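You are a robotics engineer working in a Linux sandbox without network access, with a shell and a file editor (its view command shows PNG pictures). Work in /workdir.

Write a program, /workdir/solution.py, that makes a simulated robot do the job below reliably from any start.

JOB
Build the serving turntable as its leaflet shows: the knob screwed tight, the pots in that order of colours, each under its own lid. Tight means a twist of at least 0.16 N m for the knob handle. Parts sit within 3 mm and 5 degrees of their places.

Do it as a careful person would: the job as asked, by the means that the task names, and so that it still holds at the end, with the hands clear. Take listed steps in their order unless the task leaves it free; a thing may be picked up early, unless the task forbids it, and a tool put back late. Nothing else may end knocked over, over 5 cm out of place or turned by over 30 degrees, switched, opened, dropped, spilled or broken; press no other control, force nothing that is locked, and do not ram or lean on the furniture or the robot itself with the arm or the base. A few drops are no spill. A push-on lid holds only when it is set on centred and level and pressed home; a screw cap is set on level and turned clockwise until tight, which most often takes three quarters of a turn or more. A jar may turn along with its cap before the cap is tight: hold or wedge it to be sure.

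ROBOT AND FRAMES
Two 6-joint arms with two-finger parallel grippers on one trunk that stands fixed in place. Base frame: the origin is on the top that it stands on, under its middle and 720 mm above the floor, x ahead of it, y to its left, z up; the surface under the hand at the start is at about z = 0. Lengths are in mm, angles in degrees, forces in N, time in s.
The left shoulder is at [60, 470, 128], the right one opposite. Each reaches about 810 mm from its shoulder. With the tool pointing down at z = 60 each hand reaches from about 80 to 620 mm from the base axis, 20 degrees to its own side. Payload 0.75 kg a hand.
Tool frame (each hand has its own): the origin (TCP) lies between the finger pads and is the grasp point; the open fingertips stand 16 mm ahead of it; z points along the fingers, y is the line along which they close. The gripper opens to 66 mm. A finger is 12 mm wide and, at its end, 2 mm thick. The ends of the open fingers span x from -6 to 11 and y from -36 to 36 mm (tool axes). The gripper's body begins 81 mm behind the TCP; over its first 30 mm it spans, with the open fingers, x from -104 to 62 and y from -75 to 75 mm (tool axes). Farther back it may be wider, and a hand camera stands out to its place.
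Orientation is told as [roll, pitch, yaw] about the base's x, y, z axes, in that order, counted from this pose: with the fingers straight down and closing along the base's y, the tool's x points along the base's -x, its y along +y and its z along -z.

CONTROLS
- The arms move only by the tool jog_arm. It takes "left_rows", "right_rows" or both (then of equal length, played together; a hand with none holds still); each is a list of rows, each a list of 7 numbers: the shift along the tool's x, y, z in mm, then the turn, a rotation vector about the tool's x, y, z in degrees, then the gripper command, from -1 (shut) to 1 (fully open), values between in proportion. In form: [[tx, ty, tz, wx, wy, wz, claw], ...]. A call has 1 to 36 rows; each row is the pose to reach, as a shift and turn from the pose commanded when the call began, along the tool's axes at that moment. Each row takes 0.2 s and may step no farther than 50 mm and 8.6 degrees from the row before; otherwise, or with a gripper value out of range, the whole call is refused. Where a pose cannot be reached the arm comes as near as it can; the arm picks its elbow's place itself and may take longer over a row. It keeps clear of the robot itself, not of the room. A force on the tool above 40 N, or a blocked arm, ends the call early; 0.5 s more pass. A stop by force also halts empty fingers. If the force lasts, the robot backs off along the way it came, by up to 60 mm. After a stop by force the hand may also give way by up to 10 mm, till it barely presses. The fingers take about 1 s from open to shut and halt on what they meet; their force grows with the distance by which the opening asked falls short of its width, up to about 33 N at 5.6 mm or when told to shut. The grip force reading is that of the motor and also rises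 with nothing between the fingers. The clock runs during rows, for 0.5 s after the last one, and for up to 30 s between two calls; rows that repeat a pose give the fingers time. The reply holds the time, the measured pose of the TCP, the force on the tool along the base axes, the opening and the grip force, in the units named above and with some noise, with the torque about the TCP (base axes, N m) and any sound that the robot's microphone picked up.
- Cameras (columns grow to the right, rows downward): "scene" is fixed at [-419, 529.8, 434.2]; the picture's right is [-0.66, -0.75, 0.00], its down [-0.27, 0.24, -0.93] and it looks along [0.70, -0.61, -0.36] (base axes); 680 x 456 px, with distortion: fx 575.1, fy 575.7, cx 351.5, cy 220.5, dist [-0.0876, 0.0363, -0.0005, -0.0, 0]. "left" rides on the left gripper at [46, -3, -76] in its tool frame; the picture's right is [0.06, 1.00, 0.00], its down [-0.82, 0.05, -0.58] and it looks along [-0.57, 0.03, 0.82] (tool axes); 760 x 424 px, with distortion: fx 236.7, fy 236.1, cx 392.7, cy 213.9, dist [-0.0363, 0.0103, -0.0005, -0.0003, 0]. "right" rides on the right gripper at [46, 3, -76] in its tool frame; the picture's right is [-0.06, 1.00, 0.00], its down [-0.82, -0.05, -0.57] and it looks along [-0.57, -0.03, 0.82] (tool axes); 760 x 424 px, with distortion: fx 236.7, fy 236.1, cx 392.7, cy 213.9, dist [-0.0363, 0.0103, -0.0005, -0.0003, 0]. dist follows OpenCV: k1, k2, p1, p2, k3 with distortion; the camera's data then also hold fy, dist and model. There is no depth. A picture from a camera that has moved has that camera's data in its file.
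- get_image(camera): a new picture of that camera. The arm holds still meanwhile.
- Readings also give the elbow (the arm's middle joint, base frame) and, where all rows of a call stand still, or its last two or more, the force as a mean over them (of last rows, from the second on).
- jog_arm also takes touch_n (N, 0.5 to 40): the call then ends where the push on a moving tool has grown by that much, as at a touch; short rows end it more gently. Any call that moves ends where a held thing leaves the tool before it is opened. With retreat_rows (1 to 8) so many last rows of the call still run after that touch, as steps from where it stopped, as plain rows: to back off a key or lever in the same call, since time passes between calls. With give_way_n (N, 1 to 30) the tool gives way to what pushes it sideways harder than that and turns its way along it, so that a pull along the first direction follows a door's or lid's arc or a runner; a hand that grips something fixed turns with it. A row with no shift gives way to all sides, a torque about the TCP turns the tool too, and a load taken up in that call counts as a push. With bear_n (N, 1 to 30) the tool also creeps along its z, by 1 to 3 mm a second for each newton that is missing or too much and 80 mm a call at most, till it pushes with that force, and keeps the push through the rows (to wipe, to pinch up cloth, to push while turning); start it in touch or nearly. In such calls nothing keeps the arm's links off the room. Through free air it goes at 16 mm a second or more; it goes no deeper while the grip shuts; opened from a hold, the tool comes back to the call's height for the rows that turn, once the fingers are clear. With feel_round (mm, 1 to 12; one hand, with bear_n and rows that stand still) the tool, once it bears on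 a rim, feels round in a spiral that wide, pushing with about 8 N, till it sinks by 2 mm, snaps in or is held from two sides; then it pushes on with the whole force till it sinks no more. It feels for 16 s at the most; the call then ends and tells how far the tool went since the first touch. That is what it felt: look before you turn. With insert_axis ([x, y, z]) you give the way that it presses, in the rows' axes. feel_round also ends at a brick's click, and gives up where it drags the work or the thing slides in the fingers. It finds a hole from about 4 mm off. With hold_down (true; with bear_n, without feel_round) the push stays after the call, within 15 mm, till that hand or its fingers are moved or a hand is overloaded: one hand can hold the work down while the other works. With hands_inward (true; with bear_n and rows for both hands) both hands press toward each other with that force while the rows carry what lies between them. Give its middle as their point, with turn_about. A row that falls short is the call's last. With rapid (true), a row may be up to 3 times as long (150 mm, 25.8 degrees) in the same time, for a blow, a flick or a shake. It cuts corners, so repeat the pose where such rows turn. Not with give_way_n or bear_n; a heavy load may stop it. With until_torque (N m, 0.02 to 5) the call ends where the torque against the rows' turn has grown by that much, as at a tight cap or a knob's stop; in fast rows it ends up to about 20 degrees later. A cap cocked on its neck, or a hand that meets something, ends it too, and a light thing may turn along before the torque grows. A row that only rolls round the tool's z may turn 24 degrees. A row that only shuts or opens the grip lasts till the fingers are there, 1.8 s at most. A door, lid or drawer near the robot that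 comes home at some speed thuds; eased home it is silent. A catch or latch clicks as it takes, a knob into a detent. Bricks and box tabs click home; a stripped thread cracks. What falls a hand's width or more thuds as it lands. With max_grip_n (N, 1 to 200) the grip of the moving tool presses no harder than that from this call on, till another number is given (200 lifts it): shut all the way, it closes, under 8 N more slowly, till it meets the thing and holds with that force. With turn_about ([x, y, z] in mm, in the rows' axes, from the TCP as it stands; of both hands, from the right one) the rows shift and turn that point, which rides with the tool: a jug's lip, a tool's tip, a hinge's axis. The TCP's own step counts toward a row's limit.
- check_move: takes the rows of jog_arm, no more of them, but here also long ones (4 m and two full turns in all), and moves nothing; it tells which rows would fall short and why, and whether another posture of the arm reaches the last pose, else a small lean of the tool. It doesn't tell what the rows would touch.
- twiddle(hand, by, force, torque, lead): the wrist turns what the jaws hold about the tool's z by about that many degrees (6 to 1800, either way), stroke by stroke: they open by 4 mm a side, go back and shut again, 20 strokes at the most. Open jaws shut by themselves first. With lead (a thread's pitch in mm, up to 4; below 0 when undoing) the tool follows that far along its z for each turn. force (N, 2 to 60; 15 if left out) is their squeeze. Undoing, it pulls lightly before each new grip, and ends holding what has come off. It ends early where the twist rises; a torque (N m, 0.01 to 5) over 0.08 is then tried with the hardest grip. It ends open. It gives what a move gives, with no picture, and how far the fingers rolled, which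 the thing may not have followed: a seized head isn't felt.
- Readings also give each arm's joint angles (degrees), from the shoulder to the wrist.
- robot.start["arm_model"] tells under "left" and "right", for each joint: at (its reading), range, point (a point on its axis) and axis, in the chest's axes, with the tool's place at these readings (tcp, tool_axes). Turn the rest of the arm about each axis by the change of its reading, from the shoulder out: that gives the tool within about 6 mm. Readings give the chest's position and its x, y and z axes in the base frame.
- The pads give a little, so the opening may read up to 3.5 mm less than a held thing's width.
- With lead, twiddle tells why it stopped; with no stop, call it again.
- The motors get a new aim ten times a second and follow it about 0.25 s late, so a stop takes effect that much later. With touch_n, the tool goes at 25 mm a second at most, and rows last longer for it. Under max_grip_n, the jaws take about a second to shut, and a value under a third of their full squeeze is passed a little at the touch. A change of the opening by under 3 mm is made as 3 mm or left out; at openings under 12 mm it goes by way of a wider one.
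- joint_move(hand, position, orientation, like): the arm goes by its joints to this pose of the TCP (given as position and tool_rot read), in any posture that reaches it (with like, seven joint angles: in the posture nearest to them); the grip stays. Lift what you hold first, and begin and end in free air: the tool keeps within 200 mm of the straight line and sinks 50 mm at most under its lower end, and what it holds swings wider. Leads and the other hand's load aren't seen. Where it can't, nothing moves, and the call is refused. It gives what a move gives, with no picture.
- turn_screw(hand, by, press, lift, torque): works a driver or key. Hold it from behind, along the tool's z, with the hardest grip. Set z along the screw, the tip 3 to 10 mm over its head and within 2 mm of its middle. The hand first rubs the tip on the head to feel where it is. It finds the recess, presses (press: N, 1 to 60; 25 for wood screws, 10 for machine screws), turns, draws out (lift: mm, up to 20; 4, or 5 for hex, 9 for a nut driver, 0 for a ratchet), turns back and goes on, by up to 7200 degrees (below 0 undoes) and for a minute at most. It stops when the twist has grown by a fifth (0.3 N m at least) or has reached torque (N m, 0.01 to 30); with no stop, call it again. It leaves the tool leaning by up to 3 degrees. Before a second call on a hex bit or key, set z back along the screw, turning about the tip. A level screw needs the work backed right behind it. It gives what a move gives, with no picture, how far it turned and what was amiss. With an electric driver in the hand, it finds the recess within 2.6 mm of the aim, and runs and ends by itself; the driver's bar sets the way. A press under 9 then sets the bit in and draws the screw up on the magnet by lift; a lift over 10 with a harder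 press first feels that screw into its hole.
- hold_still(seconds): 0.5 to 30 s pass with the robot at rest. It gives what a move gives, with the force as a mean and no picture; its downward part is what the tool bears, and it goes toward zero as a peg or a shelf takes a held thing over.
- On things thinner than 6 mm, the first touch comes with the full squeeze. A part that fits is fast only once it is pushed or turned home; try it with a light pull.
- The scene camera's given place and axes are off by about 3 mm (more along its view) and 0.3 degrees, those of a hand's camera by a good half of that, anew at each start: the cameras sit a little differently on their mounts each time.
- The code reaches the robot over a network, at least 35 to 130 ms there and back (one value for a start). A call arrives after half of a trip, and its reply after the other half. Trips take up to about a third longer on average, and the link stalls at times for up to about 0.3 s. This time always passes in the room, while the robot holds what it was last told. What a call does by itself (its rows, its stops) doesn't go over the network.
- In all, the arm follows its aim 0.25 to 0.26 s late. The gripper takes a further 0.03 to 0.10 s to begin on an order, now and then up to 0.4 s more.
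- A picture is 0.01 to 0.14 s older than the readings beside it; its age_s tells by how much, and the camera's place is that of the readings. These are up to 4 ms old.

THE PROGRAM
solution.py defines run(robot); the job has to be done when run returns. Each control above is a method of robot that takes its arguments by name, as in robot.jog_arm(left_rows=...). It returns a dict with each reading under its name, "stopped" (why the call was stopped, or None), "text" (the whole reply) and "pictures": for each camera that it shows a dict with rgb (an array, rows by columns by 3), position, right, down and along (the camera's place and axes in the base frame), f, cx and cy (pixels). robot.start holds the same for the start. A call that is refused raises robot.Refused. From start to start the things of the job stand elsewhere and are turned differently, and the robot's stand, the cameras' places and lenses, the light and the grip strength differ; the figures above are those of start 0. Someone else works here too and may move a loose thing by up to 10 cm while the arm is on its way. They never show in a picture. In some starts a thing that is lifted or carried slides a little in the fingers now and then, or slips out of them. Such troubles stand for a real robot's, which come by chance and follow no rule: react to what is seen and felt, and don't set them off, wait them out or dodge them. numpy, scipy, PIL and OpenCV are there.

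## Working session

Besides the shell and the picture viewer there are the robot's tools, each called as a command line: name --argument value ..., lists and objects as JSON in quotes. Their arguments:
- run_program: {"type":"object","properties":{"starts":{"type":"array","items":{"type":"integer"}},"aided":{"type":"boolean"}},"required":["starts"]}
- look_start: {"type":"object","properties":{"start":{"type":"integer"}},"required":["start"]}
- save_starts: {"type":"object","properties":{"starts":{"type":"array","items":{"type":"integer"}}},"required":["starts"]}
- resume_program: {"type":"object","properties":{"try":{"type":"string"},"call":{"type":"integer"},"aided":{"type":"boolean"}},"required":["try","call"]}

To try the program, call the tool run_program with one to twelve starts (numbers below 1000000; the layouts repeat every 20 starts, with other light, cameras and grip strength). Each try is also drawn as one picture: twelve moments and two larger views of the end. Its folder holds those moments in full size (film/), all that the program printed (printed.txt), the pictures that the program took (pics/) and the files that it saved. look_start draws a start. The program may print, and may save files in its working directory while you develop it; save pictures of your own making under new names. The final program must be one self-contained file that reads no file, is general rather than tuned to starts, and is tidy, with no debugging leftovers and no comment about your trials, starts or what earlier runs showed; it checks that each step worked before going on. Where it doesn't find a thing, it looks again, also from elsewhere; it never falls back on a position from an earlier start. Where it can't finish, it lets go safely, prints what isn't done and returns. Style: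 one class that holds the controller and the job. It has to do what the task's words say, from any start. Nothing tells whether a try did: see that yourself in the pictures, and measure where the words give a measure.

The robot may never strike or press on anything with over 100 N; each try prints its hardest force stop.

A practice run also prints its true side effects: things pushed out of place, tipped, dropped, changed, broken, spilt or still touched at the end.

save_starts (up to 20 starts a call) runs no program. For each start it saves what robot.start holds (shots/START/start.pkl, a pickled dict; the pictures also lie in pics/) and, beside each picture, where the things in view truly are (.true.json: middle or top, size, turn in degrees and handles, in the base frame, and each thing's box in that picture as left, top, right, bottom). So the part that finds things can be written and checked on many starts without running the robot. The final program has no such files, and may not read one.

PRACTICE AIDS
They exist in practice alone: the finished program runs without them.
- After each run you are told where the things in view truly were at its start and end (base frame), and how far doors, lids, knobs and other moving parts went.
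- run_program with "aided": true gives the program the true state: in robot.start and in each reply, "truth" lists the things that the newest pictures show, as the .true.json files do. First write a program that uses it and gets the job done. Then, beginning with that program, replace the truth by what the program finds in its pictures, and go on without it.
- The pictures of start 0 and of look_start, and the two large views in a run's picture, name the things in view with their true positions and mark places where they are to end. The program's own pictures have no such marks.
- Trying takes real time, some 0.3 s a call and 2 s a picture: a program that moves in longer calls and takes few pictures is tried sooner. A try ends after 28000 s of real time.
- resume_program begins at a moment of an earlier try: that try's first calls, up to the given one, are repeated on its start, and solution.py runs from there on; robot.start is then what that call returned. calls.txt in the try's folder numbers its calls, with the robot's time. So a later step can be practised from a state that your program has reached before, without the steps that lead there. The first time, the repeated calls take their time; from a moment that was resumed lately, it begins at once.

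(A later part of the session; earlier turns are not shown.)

View /workdir/view/a.png

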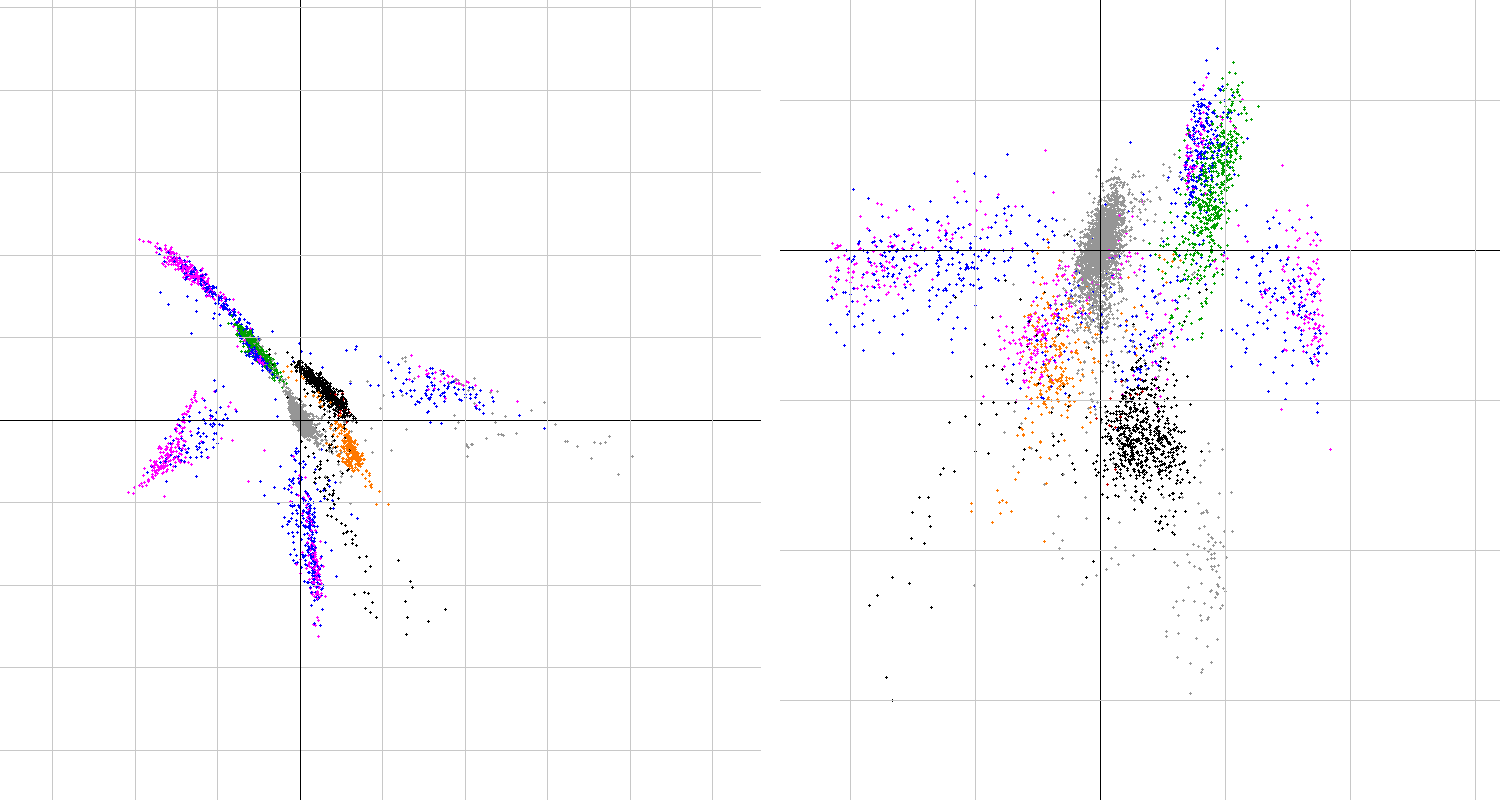

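```bash
cd /workdir && ls -la . dev dev/parts runs && cat dev/parts/a_geometry.py dev/parts/b_arms.py
```

```text
.:
total 36
drwxr-xr-x  8 agent agent 4096 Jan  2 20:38 .
drwxr-xr-x 22 root  root  4096 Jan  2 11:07 ..
drwxr-xr-x  4 agent agent 4096 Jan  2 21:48 dev
drwxr-xr-x  2 agent agent 4096 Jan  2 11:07 pics
drwxr-xr-x 18 agent agent 4096 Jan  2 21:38 runs
drwxr-xr-x 22 agent agent 4096 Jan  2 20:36 shots
-rw-r--r--  1 agent agent   99 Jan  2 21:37 solution.py
drwxr-xr-x  3 agent agent 4096 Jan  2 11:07 start0
drwxr-xr-x  2 agent agent 4096 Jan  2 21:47 view

dev:
total 166576
drwxr-xr-x 4 agent agent     4096 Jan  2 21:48 .
drwxr-xr-x 8 agent agent     4096 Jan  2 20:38 ..
drwxr-xr-x 2 agent agent     4096 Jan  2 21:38 __pycache__
-rw-r--r-- 1 agent agent      636 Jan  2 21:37 an1.py
-rw-r--r-- 1 agent agent     1345 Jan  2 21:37 an2.py
-rw-r--r-- 1 agent agent     1128 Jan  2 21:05 errfit.py
-rw-r--r-- 1 agent agent     1901 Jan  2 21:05 errfit2.py
-rw-r--r-- 1 agent agent     3846 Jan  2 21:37 exp1.py
-rw-r--r-- 1 agent agent     2770 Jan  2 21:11 fing.py
-rw-r--r-- 1 agent agent     1970 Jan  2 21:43 fing2.py
-rw-r--r-- 1 agent agent     1847 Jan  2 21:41 fing3.py
-rw-r--r-- 1 agent agent     6851 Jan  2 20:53 geo.py
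-rw-r--r-- 1 agent agent     1301 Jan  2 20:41 kin.py
-rw-r--r-- 1 agent agent     1108 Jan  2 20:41 mont.py
-rw-r--r-- 1 agent agent     4165 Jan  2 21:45 off1.py
-rw-r--r-- 1 agent agent     2179 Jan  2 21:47 off2.py
-rw-r--r-- 1 agent agent     1942 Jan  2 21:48 off3.py
drwxr-xr-x 2 agent agent     4096 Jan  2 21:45 parts
-rw-r--r-- 1 agent agent      856 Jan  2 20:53 posefit.py
-rw-r--r-- 1 agent agent    87479 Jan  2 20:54 poses_005_0.pkl
-rw-r--r-- 1 agent agent    16781 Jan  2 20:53 poses_005_3.pkl
-rw-r--r-- 1 agent agent    72461 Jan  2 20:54 poses_005_5.pkl
-rw-r--r-- 1 agent agent      698 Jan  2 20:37 tab.py
-rw-r--r-- 1 agent agent 21283460 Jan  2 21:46 views_106.pkl
-rw-r--r-- 1 agent agent 21283460 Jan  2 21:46 views_119.pkl
-rw-r--r-- 1 agent agent 21283460 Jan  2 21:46 views_203.pkl
-rw-r--r-- 1 agent agent 21283293 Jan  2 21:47 views_205.pkl
-rw-r--r-- 1 agent agent 21283796 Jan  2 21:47 views_208.pkl
-rw-r--r-- 1 agent agent 21283460 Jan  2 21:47 views_209.pkl
-rw-r--r-- 1 agent agent 21283293 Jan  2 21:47 views_215.pkl
-rw-r--r-- 1 agent agent 21283293 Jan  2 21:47 views_217.pkl
-rw-r--r-- 1 agent agent     1449 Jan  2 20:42 vis0.py

dev/parts:
total 40
drwxr-xr-x 2 agent agent 4096 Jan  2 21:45 .
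drwxr-xr-x 4 agent agent 4096 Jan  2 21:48 ..
-rw-r--r-- 1 agent agent 2482 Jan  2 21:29 a_geometry.py
-rw-r--r-- 1 agent agent 4101 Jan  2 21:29 b_arms.py
-rw-r--r-- 1 agent agent 4630 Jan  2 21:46 c_pictures.py
-rw-r--r-- 1 agent agent 9387 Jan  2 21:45 d_shapes.py

runs:
total 72
drwxr-xr-x 18 agent agent 4096 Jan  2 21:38 .
drwxr-xr-x  8 agent agent 4096 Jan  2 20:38 ..
drwxr-xr-x  3 agent agent 4096 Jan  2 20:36 002_start1
drwxr-xr-x  4 agent agent 4096 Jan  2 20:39 003_start0
drwxr-xr-x  4 agent agent 4096 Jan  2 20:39 004_start0
drwxr-xr-x  4 agent agent 4096 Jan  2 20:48 005_start0
drwxr-xr-x  4 agent agent 4096 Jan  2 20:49 005_start3
drwxr-xr-x  4 agent agent 4096 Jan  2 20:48 005_start5
drwxr-xr-x  4 agent agent 4096 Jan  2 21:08 006_start1
drwxr-xr-x  4 agent agent 4096 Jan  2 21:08 006_start22
drwxr-xr-x  4 agent agent 4096 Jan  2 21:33 007_start106
drwxr-xr-x  4 agent agent 4096 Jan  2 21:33 007_start119
drwxr-xr-x  4 agent agent 4096 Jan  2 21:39 008_start203
drwxr-xr-x  4 agent agent 4096 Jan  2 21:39 008_start205
drwxr-xr-x  4 agent agent 4096 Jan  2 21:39 008_start208
drwxr-xr-x  4 agent agent 4096 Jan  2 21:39 008_start209
drwxr-xr-x  4 agent agent 4096 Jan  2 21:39 008_start215
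drwxr-xr-x  4 agent agent 4096 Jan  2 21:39 008_start217
"""Builds the serving turntable that the leaflet shows.

Both arms are first calibrated against the turntable's base with their hand cameras. Every part is
then found by its colour and outline, measured again right before it is taken and while it is held,
set in place, and checked there. Lengths are in mm, angles in degrees, poses are 4 x 4 matrices.
"""
from types import SimpleNamespace as Record

import cv2
import numpy as np
from scipy.spatial.transform import Rotation

# ---------------------------------------------------------------- poses

FINGERS_DOWN = np.diag([-1.0, 1.0, -1.0, 1.0])


def motion(six):
    """The poses that shifts and rotation vectors (..., 6) lead to."""
    six = np.asarray(six, float)
    flat = six.reshape(-1, 6)
    poses = np.tile(np.eye(4), (len(flat), 1, 1))
    poses[:, :3, :3] = Rotation.from_rotvec(flat[:, 3:], degrees=True).as_matrix()
    poses[:, :3, 3] = flat[:, :3]
    return poses.reshape(six.shape[:-1] + (4, 4))


def between(start, end):
    """The shifts and rotation vectors from poses to poses, along the first ones' axes."""
    poses = np.linalg.inv(start) @ end
    turns = Rotation.from_matrix(poses[..., :3, :3].reshape(-1, 3, 3)).as_rotvec(degrees=True)
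    return np.concatenate([poses[..., :3, 3], turns.reshape(poses.shape[:-2] + (3,))], -1)


def shift(x=0.0, y=0.0, z=0.0):
    return motion([x, y, z, 0, 0, 0])


def turn(x=0.0, y=0.0, z=0.0):
    return motion([0, 0, 0, x, y, z])


def frame(axes, origin):
    left, _, right = np.linalg.svd(np.transpose(axes))
    pose = shift(*origin)
    pose[:3, :3] = left @ right
    return pose


def apply(pose, points):
    return np.asarray(points, float) @ np.swapaxes(pose[..., :3, :3], -1, -2) + pose[..., None, :3, 3]


def spot(pose, point=(0, 0, 0)):
    return pose[..., :3, :3] @ np.asarray(point, float) + pose[..., :3, 3]


def attitude(heading, lean=0.0):
    """A hand that faces a heading, its fingers leaning that way from straight down."""
    return turn(z=heading) @ turn(y=-lean) @ FINGERS_DOWN


def bearing(vector):
    return np.degrees(np.arctan2(vector[1], vector[0]))


def polar(radius, angle):
    return np.array([radius * np.cos(np.radians(angle)), radius * np.sin(np.radians(angle))])


def wrap(angle, period=360.0):
    return (angle + period / 2) % period - period / 2


def slant(pose):
    return np.degrees(np.arccos(min(1.0, abs(pose[2, 2]))))


def apart(first, second):
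    return np.hypot(*(first[:2, 3] - second[:2, 3]))


# ---------------------------------------------------------------- arms

JOINTS = [0, 1, 3, 4, 5, 6]
FRICTION = np.array([0.18, 0.9, 0.45, 0.2, 0.28, 0.15])  # how far each moving joint trails its aim
WRIST = (0, 0, -200)
TIP = 16.0
REACH = 596.0
OPEN = 66.0
# Spread of an arm's errors: joint zeros, place and tilt of its foot, sag, place and tilt of its camera.
ERROR_SPREAD = np.array([1, .7, 1, 2.5, 2.5, 3, 6, 6, 5, .25, .25, .3, .3, .5, .5, .5, .2, .2])


def read_pose(reply, name):
    pose = shift(*reply[name + '_position'])
    pose[:3, :3] = Rotation.from_euler('xyz', reply[name + '_tool_rot'], degrees=True).as_matrix()
    return pose @ FINGERS_DOWN


def camera_pose(picture):
    return frame([picture['right'], picture['down'], picture['along']], picture['position'])


def make_arm(start, name):
    model = start['arm_model'][name]
    chest = frame(start['chest axes'], start['chest position'])
    points = apply(chest, model['point'])[JOINTS]
    twists = np.zeros((6, 4, 4))
    for twist, axis, point in zip(twists, np.array(model['axis'])[JOINTS] @ chest[:3, :3].T, points):
        twist[:3, :3] = np.cross(np.eye(3), axis / np.linalg.norm(axis))
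        twist[:3, 3] = -twist[:3, :3] @ point
    zero = np.array(model['at'])[JOINTS]
    mount = np.linalg.inv(read_pose(start, name)) @ camera_pose(start['pictures'][name])
    return Record(name=name, twists=twists, zero=zero, shoulder=points[1], joints=zero,
                  home=chest @ frame(model['tool_axes'], model['tcp']), given_mount=mount, mount=mount,
                  errors=np.zeros(len(ERROR_SPREAD)), lag=np.stack([-FRICTION, FRICTION]),
                  sense=np.ones(6, int), opening=OPEN, width=OPEN, held=None, grip=None, table=None)


def reported(arm, joints):
    """The tool poses that the robot reports at these joint angles."""
    angles = np.radians(joints - arm.zero)[..., None, None]
    links = np.eye(4) + np.sin(angles) * arm.twists + (1 - np.cos(angles)) * (arm.twists @ arm.twists)
    pose = arm.home
    for index in range(5, -1, -1):
        pose = links[..., index, :, :] @ pose
    return pose


def actual(arm, joints, errors=None):
    """The poses that the tool truly has at these joint readings."""
    errors = arm.errors if errors is None else errors
    bent = joints + errors[:6]
    forearm = np.cos(np.radians(joints[..., 1] + joints[..., 2] - 90))
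    bent[..., 1] += errors[11] * (np.sin(np.radians(joints[..., 1])) + forearm)
    bent[..., 2] += errors[12] * forearm
    foot = shift(*arm.shoulder) @ motion([*errors[6:11], 0]) @ shift(*-arm.shoulder)
    return foot @ reported(arm, bent)


def true_mount(arm, errors=None):
    errors = arm.errors if errors is None else errors
    return shift(z=TIP) @ motion([*errors[13:18], 0]) @ shift(z=-TIP) @ arm.mount


def solve(model, arm, goal, joints):
    """The joint angles near the given ones at which the model has the tool at the goal."""
    for _ in range(20):
        poses = model(arm, joints + np.vstack([np.zeros(6), 0.01 * np.eye(6)]))
        slopes = between(poses[0], poses[1:]).T / 0.01
        change = np.linalg.solve(slopes.T @ slopes + 1e-5 * np.eye(6), slopes.T @ between(poses[0], goal))
        size = np.abs(change).max()
        joints = joints + change * min(1.0, 10 / (size + 1e-9))
        if size < 0.003:
            break
    return joints


def stretch(arm, poses):
    """The distance from shoulder to wrist that the robot reckons with for these true tool poses."""
    span = np.linalg.norm(spot(poses, WRIST) - arm.shoulder - arm.errors[6:9], axis=-1)
    return span + np.radians(arm.errors[2]) * np.sqrt(np.maximum(606.0 ** 2 - span ** 2, 0)) / 2


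def line(start, end, pace):
    """Poses on the straight way between two poses, at most a pace apart and easing in and out."""
    way = between(start, end)
    length = max(np.linalg.norm(way[:3]), 5 * np.linalg.norm(way[3:])) / pace
    count = int(np.ceil(length)) + (1 if length > 1 else 0) or 1
    steps = np.ones(count)
    steps[[0, -1]] = 0.5
    return list(start @ motion(np.cumsum(steps)[:, None] / steps.sum() * way))
```

```bash
cd /workdir && cat dev/parts/c_pictures.py dev/parts/d_shapes.py
```

```text
# ---------------------------------------------------------------- pictures

# One finger in the tool's frame, y counted outward from its pad: its sharp edges near the tip, and a hull.
FINGER_EDGES = np.array([[(8.7, 1, 16), (16.6, 7, -14)], [(8.8, 0, 16), (-1.5, 0, 16)],
                         [(-1.4, 0, 16), (-6.7, 0, -14)]])
FINGER_HULL = np.array([(10.5, 0, 17), (10.5, 3, 17), (-2.5, 0, 17), (-18, 0, -62), (0, 0, -66), (17, 24, -30),
                        (15, 90, -36), (0, 60, -66)])


def make_view(picture, pose):
    tone = cv2.GaussianBlur(np.log(picture['rgb'].astype(np.float32) + 25), (0, 0), 0.7)
    return Record(pose=pose, tone=tone, rgb=picture['rgb'], lens=np.asarray(picture['dist']), maps={},
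                  focal=np.array([picture['f'], picture['fy']]), centre=np.array([picture['cx'], picture['cy']]))


def project(view, points):
    local = (points - view.pose[:3, 3]) @ view.pose[:3, :3]
    flat = local[..., :2] / np.maximum(local[..., 2:], 1.0)
    square = np.minimum((flat * flat).sum(-1, keepdims=True), 6.0)
    flat = flat * (1 + square * (view.lens[0] + square * view.lens[1]) + 2 * flat @ view.lens[[3, 2], None])
    return np.clip((flat + square * view.lens[[3, 2]]) * view.focal + view.centre, -5000, 5000)


def sample(image, pixels, blend=True, outside=0.0):
    flat = pixels.reshape(-1, 2).astype(np.float32)
    padded = np.resize(flat, (len(flat) // 256 + 1, 256, 2))
    values = cv2.remap(image, padded, None, cv2.INTER_LINEAR if blend else cv2.INTER_NEAREST,
                       borderValue=(outside,) * 4)
    return values.reshape((-1,) + image.shape[2:])[:len(flat)].reshape(pixels.shape[:-1] + image.shape[2:])


def paint(image, view, points, value):
    """Fills the picture's hull of the points."""
    ahead = (points - view.pose[:3, 3]) @ view.pose[:3, 2] > 3
    if ahead.sum() > 2:
        cv2.fillConvexPoly(image, cv2.convexHull(project(view, points[ahead]).round().astype(np.int32)), value)


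def normals_at(view, points, along, outward):
    """Where contour points lie in the picture, and the contour's outward normals there."""
    pixels = project(view, points)
    normals = (project(view, points + 0.2 * along) - pixels)[..., ::-1] * (1, -1)
    side = np.sign((normals * (project(view, points + 0.2 * outward) - pixels)).sum(-1, keepdims=True))
    return pixels, normals * side / (np.linalg.norm(normals, axis=-1, keepdims=True) + 1e-9)


def find_edges(view, pixels, normals, brighter, window):
    """The nearest strong edge along each normal; brighter is +1 or -1 where the inside is known to be so."""
    steps = np.arange(-window - 1, window + 1.01, 0.5)
    tones = sample(view.tone, pixels[:, None] + steps[:, None] * normals[:, None])
    slopes = tones[:, 2:] - tones[:, :-2]
    strength = np.where(brighter[:, None] * slopes.sum(2) > 0, 0, np.linalg.norm(slopes, axis=2))
    before, here, after = strength[:, :-2], strength[:, 1:-1], strength[:, 2:]
    merit = ((here >= before) & (here > after)) * np.sqrt(here) * np.exp(-1.4 * (steps[2:-2] / window) ** 2)
    best = np.arange(len(pixels)), merit.argmax(1)
    bend = np.minimum(before[best] - 2 * here[best] + after[best], -1e-6)
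    offsets = steps[2:-2][best[1]] + np.clip(0.25 * (before[best] - after[best]) / bend, -0.5, 0.5)
    return pixels + offsets[:, None] * normals, (merit[best] > 0) & (here[best] > 0.055)


def segments(ends, count):
    """Points along straight edges, and the edges' directions there."""
    ends = np.asarray(ends, float)
    way = ends[:, 1:] - ends[:, :1]
    points = ends[:, :1] + np.linspace(0.12, 0.88, count)[:, None] * way
    return points.reshape(-1, 3), np.repeat(way[:, 0] / np.linalg.norm(way, axis=2), count, 0)


def camera_offset(pictures, mount):
    """How far the camera sits from its given place, by where its pictures show the open fingertips."""
    view = make_view(pictures[0], mount)
    grey = cv2.GaussianBlur(np.mean([picture['rgb'] for picture in pictures], (0, 3)).astype(np.float32), (0, 0), 1)
    points, along = segments(FINGER_EDGES + (0, OPEN / 2, 0), 10)
    outward = np.repeat([(1, 0, 0), (0, -1, 0), (0, -1, 0)], 10, 0)
    points, along, outward = (np.vstack([part, part * (1, -1, 1)]) for part in (points, along, outward))
    grid, best = np.mgrid[-6:7, -6:7, -8:9].reshape(3, -1).T, np.zeros(3)
    for step in (1.0, 0.25, 0.06):
        pixels, normals = normals_at(view, points - (best + step * grid)[:, None], along, outward)
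        contrast = sample(grey, pixels + 1.2 * normals) - sample(grey, pixels - 1.2 * normals)
        best = best + step * grid[contrast.sum(1).argmax()]
    return best


# ---------------------------------------------------------------- the parts

RINGS = [polar(75, 60 * index) for index in range(6)]
WELLS = [polar(77.1, 90 + 72 * index) for index in range(5)]
BALL_PROFILE = [(10 * np.cos(angle), 10 + 10 * np.sin(angle)) for angle in np.radians(np.arange(-70, 90, 10))]


def outline(profile, brighter=0, centre=(0, 0)):
    """Samples of the contour of a convex turned solid; a profile of one (radius, height) is a plain circle."""
    profile = np.array(profile, float)
    count = int(np.clip(1.3 * profile[:, 0].max(), 24, 80))
    outward = np.c_[polar(1, np.arange(count) * 360 / count).T, np.zeros(count)]
    return (np.tile(centre, (count, 1)), np.tile(np.resize(profile, (16, 2)), (count, 1, 1)),
            np.cross((0, 0, 1), outward), outward, np.full(count, brighter))


def circle(radius, height, count=12):
    return np.c_[polar(radius, np.arange(count) * 360 / count).T, np.full(count, height)]


def make_shape(outlines, skin, solids, period=0):
    """Outlines to fit, points that have the part's colour, and cylinders (radius, foot, top) that enclose it."""
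    centres, profiles, along, outward, brighter = (np.concatenate(column) for column in zip(*outlines))
    return Record(centres=centres, profiles=profiles, along=along, outward=outward, brighter=brighter,
                  skin=np.vstack(skin), solids=solids, period=period, top=max(solid[2] for solid in solids))


SHAPES = {
    'base': make_shape(
        [outline([(100, 1), (100, 20)], -1)]
        + [outline([(radius, 30)], sign, ring) for ring in RINGS for radius, sign in ((14.55, 1), (10.3, -1))],
        [circle(45, 20), circle(94, 20)], [(100, 0, 20), (6, 20, 99)], 60),
    'platter': make_shape(
        [outline([(115, 1), (115, 8.2)]), outline([(6.5, 44)], -1), outline([(18.9, 44)])]
        + [outline([(radius, 17.7)], sign, well) for well in WELLS for radius, sign in ((32.9, 1), (29, -1))],
        [circle(35, 8), circle(112, 8)], [(115, 0, 18), (19, 18, 44)], 72),
    'pot': make_shape([outline([(28, 42)]), outline([(24, 42)], -1)], [circle(26, 42)], [(28, 0, 42)]),
    'lid': make_shape([outline([(28, 9)])], [circle(23, 11), circle(14, 14, 6)], [(28, 0, 15), (9, 15, 31)]),
    'knob': make_shape([outline([(16, 38), (16, 47), (9, 53)], -1)], [circle(10, 46, 8), circle(0, 50, 1)],
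                       [(16, 0, 54)]),
    'ball': make_shape([outline(BALL_PROFILE)], [circle(4, 18, 6), circle(0, 20, 1)], [(10, 0, 20)]),
}


def make_thing(kind, colour, pose=None):
    return Record(kind=kind, colour=colour, pose=pose, shape=SHAPES[kind], stay=None, placed=False)


def contour(shape, poses, eye):
    """The points of a shape's outlines, in its own frame, that an eye sees as edges."""
    eye = np.einsum('...ji,...j->...i', poses[..., :3, :3], eye - poses[..., :3, 3])[..., None, :]
    ahead = ((eye[..., :2] - shape.centres) * shape.outward[:, :2]).sum(-1)
    steep = (shape.profiles[..., 0] - ahead[..., None]) / np.maximum(eye[..., 2:] - shape.profiles[..., 1], 1)
    corner = shape.profiles[np.arange(len(shape.centres)), steep.argmax(-1)]
    return np.concatenate([shape.centres + corner[..., :1] * shape.outward[:, :2], corner[..., 1:]], -1)


def show(view, shape, poses):
    """A shape's outlines at these poses: own points, pixels, normals, and which of them are in sight."""
    local = contour(shape, poses, view.pose[:3, 3])
    axes = np.swapaxes(poses[..., :3, :3], -1, -2)
    points = apply(poses, local)
    pixels, normals = normals_at(view, points, shape.along @ axes, shape.outward @ axes)
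    return local, pixels, normals, in_sight(view, points, pixels)


def in_sight(view, points, pixels):
    return sample(view.cover, pixels, False, 1000) < points[..., 2] + 3


def cover_up(view, tool, width, things):
    """Notes for each pixel the height of the fingers or of the other things that it shows."""
    cover = np.full(view.tone.shape[:2], -100, np.float32)
    solids = [(thing.pose[2, 3] + top, apply(thing.pose, np.vstack([circle(radius, z, 24) for z in (foot, top)])))
              for thing in things for radius, foot, top in thing.shape.solids]
    for height, points in sorted(solids, key=lambda solid: solid[0]):
        paint(cover, view, points, float(height))
    for side in (1, -1):
        paint(cover, view, apply(tool, (FINGER_HULL + (0, width / 2, 0)) * (1, side, 1)), 1000)
    cover[[0, -1]] = cover[:, [0, -1]] = 1000
    view.cover = cv2.dilate(cover, np.ones((5, 5), np.uint8))


def fit(view, shape, start, expected, spread, windows=(5, 3, 2, 2)):
    """Fits a shape's outlines to the picture's edges, leaning toward an expected pose by its spread."""
    pose, growth = start, 0.0
    nudges = motion(0.02 * np.eye(6))
    stiffness = np.diag(np.append(spread, 0.25) ** -2.0)
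    for window in windows:
        local, pixels, normals, seen = show(view, shape, pose)
        edges, found = find_edges(view, pixels, normals, shape.brighter, window)
        misses = ((edges - pixels) * normals).sum(1) - growth
        slopes = ((project(view, apply(pose @ nudges, local)) - pixels) * normals).sum(2).T / 0.02
        slopes = np.c_[slopes, np.ones(len(slopes))]
        pull, change = stiffness @ np.append(between(pose, expected), -growth), np.zeros(7)
        for _ in range(6):
            weighted = slopes.T * (seen & found) / (0.16 + ((misses - slopes @ change) * 1.6 / window) ** 2)
            change = np.linalg.solve(weighted @ slopes + stiffness, weighted @ misses + pull)
        pose, growth = pose @ motion(change[:6]), growth + change[6]
    misses -= slopes @ change
    close = seen & found & (np.abs(misses) < 0.6 + 0.15 * np.abs(slopes[:, :2]).max())
    # What the edges alone tell of the pose, as a root of its weight and the offset that goes with it.
    weight, lean = weighted @ slopes, weighted @ misses
    share = weight[:6, 6] / (weight[6, 6] + stiffness[6, 6])
    lean = lean[:6] - share * (lean[6] - stiffness[6, 6] * growth)
    doubt = np.linalg.inv(weight[:6, :6] - np.outer(share, weight[6, :6]) + 1e-4 * np.eye(6))
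    root = np.linalg.inv(np.linalg.cholesky(doubt + np.diag([.3, .3, .3, .08, .08, .08]) ** 2))
    return Record(pose=pose, seen=seen.mean(), support=close.sum() / (seen.sum() + 4), root=root,
                  offset=root @ doubt @ lean, relative=np.linalg.inv(view.pose) @ pose)


def edge_score(view, shape, poses, chosen=slice(None)):
    """How well the picture's edges run along a shape's outlines, for each of many poses."""
    if 'edges' not in view.maps:
        across, down = (cv2.Sobel(view.tone, cv2.CV_32F, *order) / 8 for order in ((1, 0), (0, 1)))
        grain = np.dstack([(across ** 2 - down ** 2).sum(2), 2 * (across * down).sum(2)])
        view.maps['edges'] = cv2.GaussianBlur(grain / (np.linalg.norm(grain, axis=2, keepdims=True) + 0.003),
                                              (0, 0), 1.5)
    _, pixels, normals, seen = show(view, shape, poses)
    wanted = np.stack([normals[..., 0] ** 2 - normals[..., 1] ** 2, 2 * normals.prod(-1)], -1)
    scores = ((sample(view.maps['edges'], pixels) * wanted).sum(-1) * seen)[..., chosen]
    return scores.sum(-1) / (seen[..., chosen].sum(-1) + 0.25 * scores.shape[-1])


def calibrate(arms, sightings, stays):
    """Adjusts the arms' errors and the things' places so that all sightings agree.

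    A stay is a level pose at which a thing has stood untouched; a sighting refers to one of them.
    """
    count, size = len(sightings), len(ERROR_SPREAD)
    hand, stay, joints, relative, root, offset = (np.array([getattr(sighting, name) for sighting in sightings])
                                                  for name in ('hand', 'stay', 'joints', 'relative', 'root', 'offset'))

    def misfit(errors, places):
        cameras = np.empty((count, 4, 4))
        for index, arm in enumerate(arms):
            cameras[hand == index] = actual(arm, joints[hand == index], errors[index]) @ true_mount(arm, errors[index])
        return np.einsum('nij,nj->ni', root, between(cameras @ relative, places[stay])) - offset

    errors, places = np.array([arm.errors for arm in arms]), np.array(stays)
    stiffness = np.concatenate([ERROR_SPREAD ** -2.0] * 2 + [np.full(3 * len(stays), 1e-3)])
    level, rows = [0, 1, 5], np.arange(count)
    for scale in (30, 10, 4, 3):
        misses, slopes = misfit(errors, places), np.zeros((count, 6, len(stiffness)))
        for index, nudge in enumerate(0.01 * np.eye(size)):
            slopes[rows, :, hand * size + index] = (misfit(errors + nudge, places) - misses) / 0.01
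        for index, nudge in enumerate(motion(0.01 * np.eye(6)[level])):
            slopes[rows, :, 2 * size + 3 * stay + index] = (misfit(errors, places @ nudge) - misses) / 0.01
        weights = np.repeat(1 / (1 + (misses ** 2).sum(1) / scale ** 2), 6)
        slopes = slopes.reshape(6 * count, -1)
        pull = stiffness * np.concatenate([errors.ravel(), np.zeros(3 * len(stays))])
        change = -np.linalg.solve(slopes.T * weights @ slopes + np.diag(stiffness),
                                  slopes.T * weights @ misses.ravel() + pull)
        errors = errors + change[:2 * size].reshape(2, size)
        places = places @ motion(change[2 * size:].reshape(-1, 3) @ np.eye(6)[level])
    for arm, values in zip(arms, errors):
        arm.errors = values
    stays[:] = places
    return np.linalg.norm(misses, axis=1)
```

```bash
cd /workdir && cat solution.py dev/exp1.py dev/off1.py dev/off2.py dev/mont.py
```

```text
import sys; sys.path.insert(0,'/workdir/dev')
import exp1
def run(robot): exp1.survey(robot,False)
import pickle
exec(open('/workdir/dev/parts/a_geometry.py').read()); exec(open('/workdir/dev/parts/b_arms.py').read())
class Job:
    def __init__(s,robot):
        s.robot=robot; s.arms=[make_arm(robot.start,n) for n in('left','right')]; s.read(robot.start); s.log=[]; s.pics=[]
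    def read(s,r):
        for a in s.arms:
            a.joints=solve(reported,a,read_pose(r,a.name),np.array(r[a.name+'_joint angles'])[JOINTS]); a.width=r[a.name+'_grip_width']
        s.reply=r
    def sync(s,a):
        r=s.reply; T=read_pose(r,a.name)
        r=s.robot.joint_move(hand=a.name,position=r[a.name+'_position'],orientation=r[a.name+'_tool_rot'],like=r[a.name+'_joint angles'])

        a.command=T; a.aim=a.joints.copy(); s.read(r)
    def drive(s,a,path,hold=1,learn=.5,tag=''):
        start=a.joints.copy(); last=a.joints; C=[]
        for q in path:
            d=q-last; mv=np.abs(d)>.03; a.sense=np.where(mv,d>0,a.sense); last=np.where(mv,q,last)
            C.append(q+a.lag[a.sense,range(6)])
        C+=[C[-1]]*hold; P=reported(a,np.array(C)); a.aim=C[-1]
        for i in range(0,len(P),36):
            rows=np.c_[between(a.command,P[i:i+36]),np.full(len(P[i:i+36]),a.opening/33-1)]
            r=s.robot.jog_arm(**{a.name+'_rows':rows.tolist()}); a.command=P[i:i+36][-1]; s.read(r)
            if r['stopped'] or 'reach' in r['text']: print('STOP',r['stopped'],r['text'][-300:])
        miss=path[-1]-a.joints; mv=np.abs(path[-1]-start)>.03
        a.lag[a.sense,range(6)]+=learn*np.clip(miss,-.6,.6)*mv
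        s.log.append(dict(tag=tag,h=a.name,q0=start,qt=path[-1],q=a.joints.copy(),qc=C[-1],sense=a.sense.copy(),lag=a.lag.copy(),e=spot(actual(a,path[-1]))-spot(actual(a,a.joints))))
    def move(s,a,*goals,pace=30,**k):
        T=actual(a,a.joints); q=a.joints; path=[]
        for g in goals:
            for p in line(T,g,pace): q=solve(actual,a,p,q); path.append(q)
            T=g
        s.drive(a,path,**k)
    def snap(s,a,tag=''):
        r=s.robot.get_image(camera=a.name); s.pics.append(dict(h=a.name,pic=r['pictures'][a.name],q=a.joints.copy(),width=a.width,tag=tag,truth=r.get('truth')))
    def settle(s,a,T,n=6):
        for i in range(n):
            now=actual(a,a.joints); g=T.copy()
            if np.linalg.norm(between(now,T)[3:])<.6: g[:3,:3]=now[:3,:3]
            if abs(now[2,3]-T[2,3])<1.5: g[2,3]=now[2,3]
            if apart(now,T)<.35: break
            s.move(a,g,tag='s%d'%i,learn=.3)
def at(x,y,z,h=0,l=0,sp=0): return shift(x,y,z)@attitude(h,l)@turn(z=sp)
def survey(robot,settle=False):
    j=Job(robot); L,R=j.arms
    for a in j.arms: j.sync(a)
    j.move(R,at(300,-380,280,0),tag='go')
    for p in [(270,40,230,-20),(280,70,180,-60,15),(280,60,170,-60,15,45),(280,60,170,-60,15,-45),(250,90,130,-60,30),(300,250,200,-40),(330,260,110,-40),(110,200,220,0),(150,150,90,-70),(150,280,90,-70)]:
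        j.move(L,at(*p),tag='go'); j.snap(L)
    if settle: trial(j,L,[(330,20,130,-60,0),(330,0,130,-60,15),(150,200,100,-70,0)])
    j.move(L,at(250,400,220,-20),tag='go')
    for p in [(270,-90,230,20),(300,-100,180,60,15),(300,-90,170,60,15,45),(300,-90,170,60,15,-45),(270,-120,130,60,30),(360,-80,180,10,10),(420,-280,260,0),(280,-280,290,0),(150,-240,290,0),(200,-300,120,40),(400,-230,120,30),(470,-290,120,20,10)]:
        j.move(R,at(*p),tag='go'); j.snap(R)
    if settle: trial(j,R,[(300,-80,130,60,0),(280,-60,130,60,20),(340,-60,130,50,0)])
    pickle.dump(dict(start=robot.start,log=j.log,pics=j.pics),open('log.pkl','wb'))
def trial(j,a,P):
    for k in range(4):
        for p in P:
            T=at(*p); j.move(a,shift(z=25)@T,tag='go'); j.move(a,T,pace=8,tag='down'); j.settle(a,T)
            q=a.joints.copy()
            if k%2: j.move(a,shift(z=-7)@actual(a,q),pace=3,tag='line',learn=0)
            else: j.drive(a,[q+[0,.25*(i+1),0,0,0,0] for i in range(3)],tag='j2',learn=0)
# truth-guided calibration on the survey logs; saves views for shape and colour statistics
import pickle,glob,sys,time
from mont import *
for p in('a_geometry','b_arms','c_pictures','d_shapes'): exec(open(f'/workdir/dev/parts/{p}.py').read())
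np.set_printoptions(precision=2,suppress=True,linewidth=200)
NM={'turntable base':'base','platter':'platter','relish pot':'pot','pot lid':'lid','knob handle':'knob','steel ball':'ball'}
def truth(D):
    T={}
    for l in [D['start']['truth']]+[p['truth'] for p in D['pics']]:
        for t in l:
            if t['name'] in NM: T.setdefault((NM[t['name']],round(t['centre'][0]/20),round(t['centre'][1]/20)),t)
    out=[]
    for k,t in T.items():
        th=make_thing(k[0],None,shift(*t['centre'][:2],11 if k[0]=='ball' else 0)@turn(z=t['yaw'] if SHAPES[k[0]].period else 0))
        if all(apart(th.pose,o.pose)>8 for o in out): out.append(th)
    return out
def draw(v,things,s=2):
    im=cv2.resize(v.rgb[...,::-1].copy(),None,fx=s,fy=s,interpolation=cv2.INTER_CUBIC)
    for sh,P in things:
        _,u,n,seen=show(v,sh,P)
        for x in u[seen]: cv2.circle(im,tuple(((x+.5)*s-.5).round().astype(int).tolist()),1,(255,255,0),-1)
    return im
def run(f):
    D=pickle.load(open(f,'rb')); things=truth(D); arms=[make_arm(D['start'],n) for n in('left','right')]; S=[]; stays=[t.pose.copy() for t in things]; V=[]
    for hi,a in enumerate(arms):
        P=[p for p in D['pics'] if p['h']==a.name]; a.mount=shift(*camera_offset([p['pic'] for p in P[:5]],a.mount))@a.mount; n=0
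        for p in P:
            q=solve(reported,a,camera_pose(p['pic'])@np.linalg.inv(a.given_mount),p['q']); tool=actual(a,q); v=make_view(p['pic'],tool@true_mount(a)); V.append((a,q,v))
            for i,t in enumerate(things):
                t.pose=stays[i]
                if n<3 and t.kind!='base' or t.kind in('ball','knob'): continue
                cover_up(v,tool,66,[o for o in things if o is not t and n>=3])
                if show(v,t.shape,t.pose)[3].mean()<.4 or np.linalg.norm(spot(t.pose)-spot(v.pose))>450: continue
                sp=45 if n<2 else 12 if n<5 else 4
                G=np.mgrid[-sp:sp+1:2,-sp:sp+1:2].reshape(2,-1).T; C=motion(np.c_[G,np.zeros((len(G),4))])@t.pose
                b=C[edge_score(v,t.shape,C,~t.shape.centres.any(1)).argmax()]
                if n<3:
                    sh=make_shape([outline([(100,1),(100,20)],-1)],[circle(1,1)],[(1,1,1)]); b=fit(v,sh,b,b,np.array([50,50,8,3,3,1]),(10,8,5,3)).pose
                    C=b@motion([[0,0,0,0,0,y] for y in range(-15,15)]); b=C[edge_score(v,t.shape,C).argmax()]
                r=fit(v,t.shape,b,b,np.array([50,50,8,3,3,20] if n<5 else [50,50,1.5,.3,.3,20]),(8,5,3,2,2) if n<3 else (5,3,2,2))
                if r.support>.55: r.hand=hi; r.stay=i; r.joints=q; r.kind=t.kind; S.append(r)
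                elif t.kind=='base': print('   poor',a.name,n,r.support)
            if S: t0=time.time(); m=calibrate(arms,S,stays); t0=time.time()-t0
            n+=1
    T0=truth(D); E=np.array([spot(s)-spot(t.pose) for s,t in zip(stays,T0) if t.kind not in('ball','knob')])
    print(f[-18:-8],len(S),'t %.2f'%t0,{k:(round(np.median([x for x,s in zip(m,S) if s.kind==k]),1),round(np.median([s.support for s in S if s.kind==k]),2)) for k in('base','platter','pot','lid')},'err',E.mean(0)[:2],E.std(0)[:2])
    for a in arms: print('   ',a.errors)
    for a,q,v in V: v.tool=actual(a,q); v.pose=v.tool@true_mount(a); v.maps={}; v.h=a.name
    # carry the map's offset over to the things that were not fitted
    A=np.array([spot(t.pose)[:2] for t in T0 if t.kind not in('ball','knob')]); B=np.array([spot(s)[:2] for s,t in zip(stays,T0) if t.kind not in('ball','knob')]); M=cv2.estimateAffinePartial2D(A,B)[0]
    for t,s,t0 in zip(things,stays,T0): t.pose=s if t.kind not in('ball','knob') else shift(*(M@[*spot(t0.pose)[:2],1]),t0.pose[2,3])
    return [v for a,q,v in V],things
if __name__=='__main__':
    for f in sorted(glob.glob('/workdir/runs/00[78]*/log.pkl')):
        V,things=run(f)
        for v in V: v.tone=None; v.cover=None
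        pickle.dump((V,[(t.kind,t.pose) for t in things]),open('/workdir/dev/views_%s.pkl'%f[-11:-8],'wb'))
from off1 import *
def load():
    out=[]
    for f in sorted(glob.glob('/workdir/dev/views_*.pkl')):
        V,T=pickle.load(open(f,'rb')); T=[make_thing(k,None,p) for k,p in T]
        for v in V: v.tone=cv2.GaussianBlur(np.log(v.rgb.astype(np.float32)+25),(0,0),.7)
        out.append((f[-7:-4],V,T))
    return out
def upright(v,P,size=(70,80),s=4,z=25):
    # the thing seen by a virtual camera aimed at it
    e=spot(v.pose); c=spot(P,(0,0,z)); f=(c-e)/np.linalg.norm(c-e); r=np.cross(f,(0,0,1)); r/=np.linalg.norm(r); u=np.cross(r,f)
    X,Y=np.meshgrid(np.arange(-size[0]/2,size[0]/2,1/s),np.arange(size[1]/2,-size[1]/2,-1/s)); W=c+X[...,None]*r+Y[...,None]*u
    im=cv2.remap(v.rgb[...,::-1].copy(),project(v,W).astype(np.float32),None,cv2.INTER_CUBIC)
    def pr(Q): d=Q-e; k=np.linalg.norm(c-e)/(d@f); return np.c_[(d@r)*k+size[0]/2,size[1]/2-(d@u)*k]*s
    return im,pr,np.degrees(np.arcsin(-f[2]))
if __name__=='__main__':
  for kind,n,z,size in(('knob',7,27,(60,80)),('lid',6,14,(70,60)),('ball',10,10,(42,42))):
    C=[]
    for name,V,T in load():
        for t in T:
            if t.kind!=kind: continue
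            for v in V:
                cover_up(v,v.tool,66,[o for o in T if o is not t]); d=np.linalg.norm(spot(t.pose)-spot(v.pose))
                if show(v,t.shape,t.pose)[3].mean()>.95 and d<{'knob':300,'lid':290,'ball':210}[kind]: C.append((np.arcsin((v.pose[2,3]-z)/d),v,t))
    C.sort(key=lambda c:c[0]); C=[C[i] for i in np.linspace(0,len(C)-1,n).astype(int)]; ims=[]
    for _,v,t in C:
        im,pr,el=upright(v,t.pose,size,4.5,z); o=im.copy()
        for u in pr(apply(t.pose,contour(t.shape,t.pose,spot(v.pose)))): cv2.circle(o,tuple(u.astype(int).tolist()),1,(255,255,0),-1)
        for zz in(0,10,20,30,40,50)[:{'knob':6,'lid':4,'ball':0}[kind]]: cv2.circle(o,tuple(pr(apply(t.pose,[[0,0,zz]]))[0].astype(int).tolist()),2,(0,0,255),-1)
        cv2.putText(o,'%d'%el,(3,15),0,.5,(255,255,255)); ims.append(o)
    cv2.imwrite(f'/workdir/view/{kind}.png',np.hstack(ims))
  I=[cv2.imread(f'/workdir/view/{k}.png') for k in('knob','lid','ball')]; w=min(i.shape[1] for i in I); cv2.imwrite('/workdir/view/a.jpg',np.vstack([i[:,:w] for i in I]))
import cv2,numpy as np,sys
def mont(files,out,cols=2,scale=1.0,labels=None):
    ims=[cv2.imread(f) if isinstance(f,str) else f for f in files]
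    ims=[cv2.resize(i,None,fx=scale,fy=scale,interpolation=cv2.INTER_AREA if scale<1 else cv2.INTER_CUBIC) for i in ims]
    h=max(i.shape[0] for i in ims); w=max(i.shape[1] for i in ims)
    o=[]
    for k,(f,i) in enumerate(zip(files,ims)):
        i=cv2.copyMakeBorder(i,0,h-i.shape[0],0,w-i.shape[1],0)
        t=labels[k] if labels else (f.split('/')[-1][:-4] if isinstance(f,str) else str(k))
        cv2.putText(i,t,(5,h-8),0,0.55,(0,255,255),1,cv2.LINE_AA); o.append(i)
    while len(o)%cols: o.append(np.zeros((h,w,3),np.uint8))
    cv2.imwrite(out,np.vstack([np.hstack(o[r:r+cols]) for r in range(0,len(o),cols)]),[cv2.IMWRITE_JPEG_QUALITY,92])
if __name__=='__main__':
    mont(sys.argv[4:],sys.argv[1],int(sys.argv[2]),float(sys.argv[3]))
def crop(f,x0,y0,x1,y1,s,flip=False):
    i=(cv2.imread(f) if isinstance(f,str) else f)[max(0,y0):y1,max(0,x0):x1]
    if flip: i=i[::-1,::-1]
    return cv2.resize(i,None,fx=s,fy=s,interpolation=cv2.INTER_CUBIC)
```

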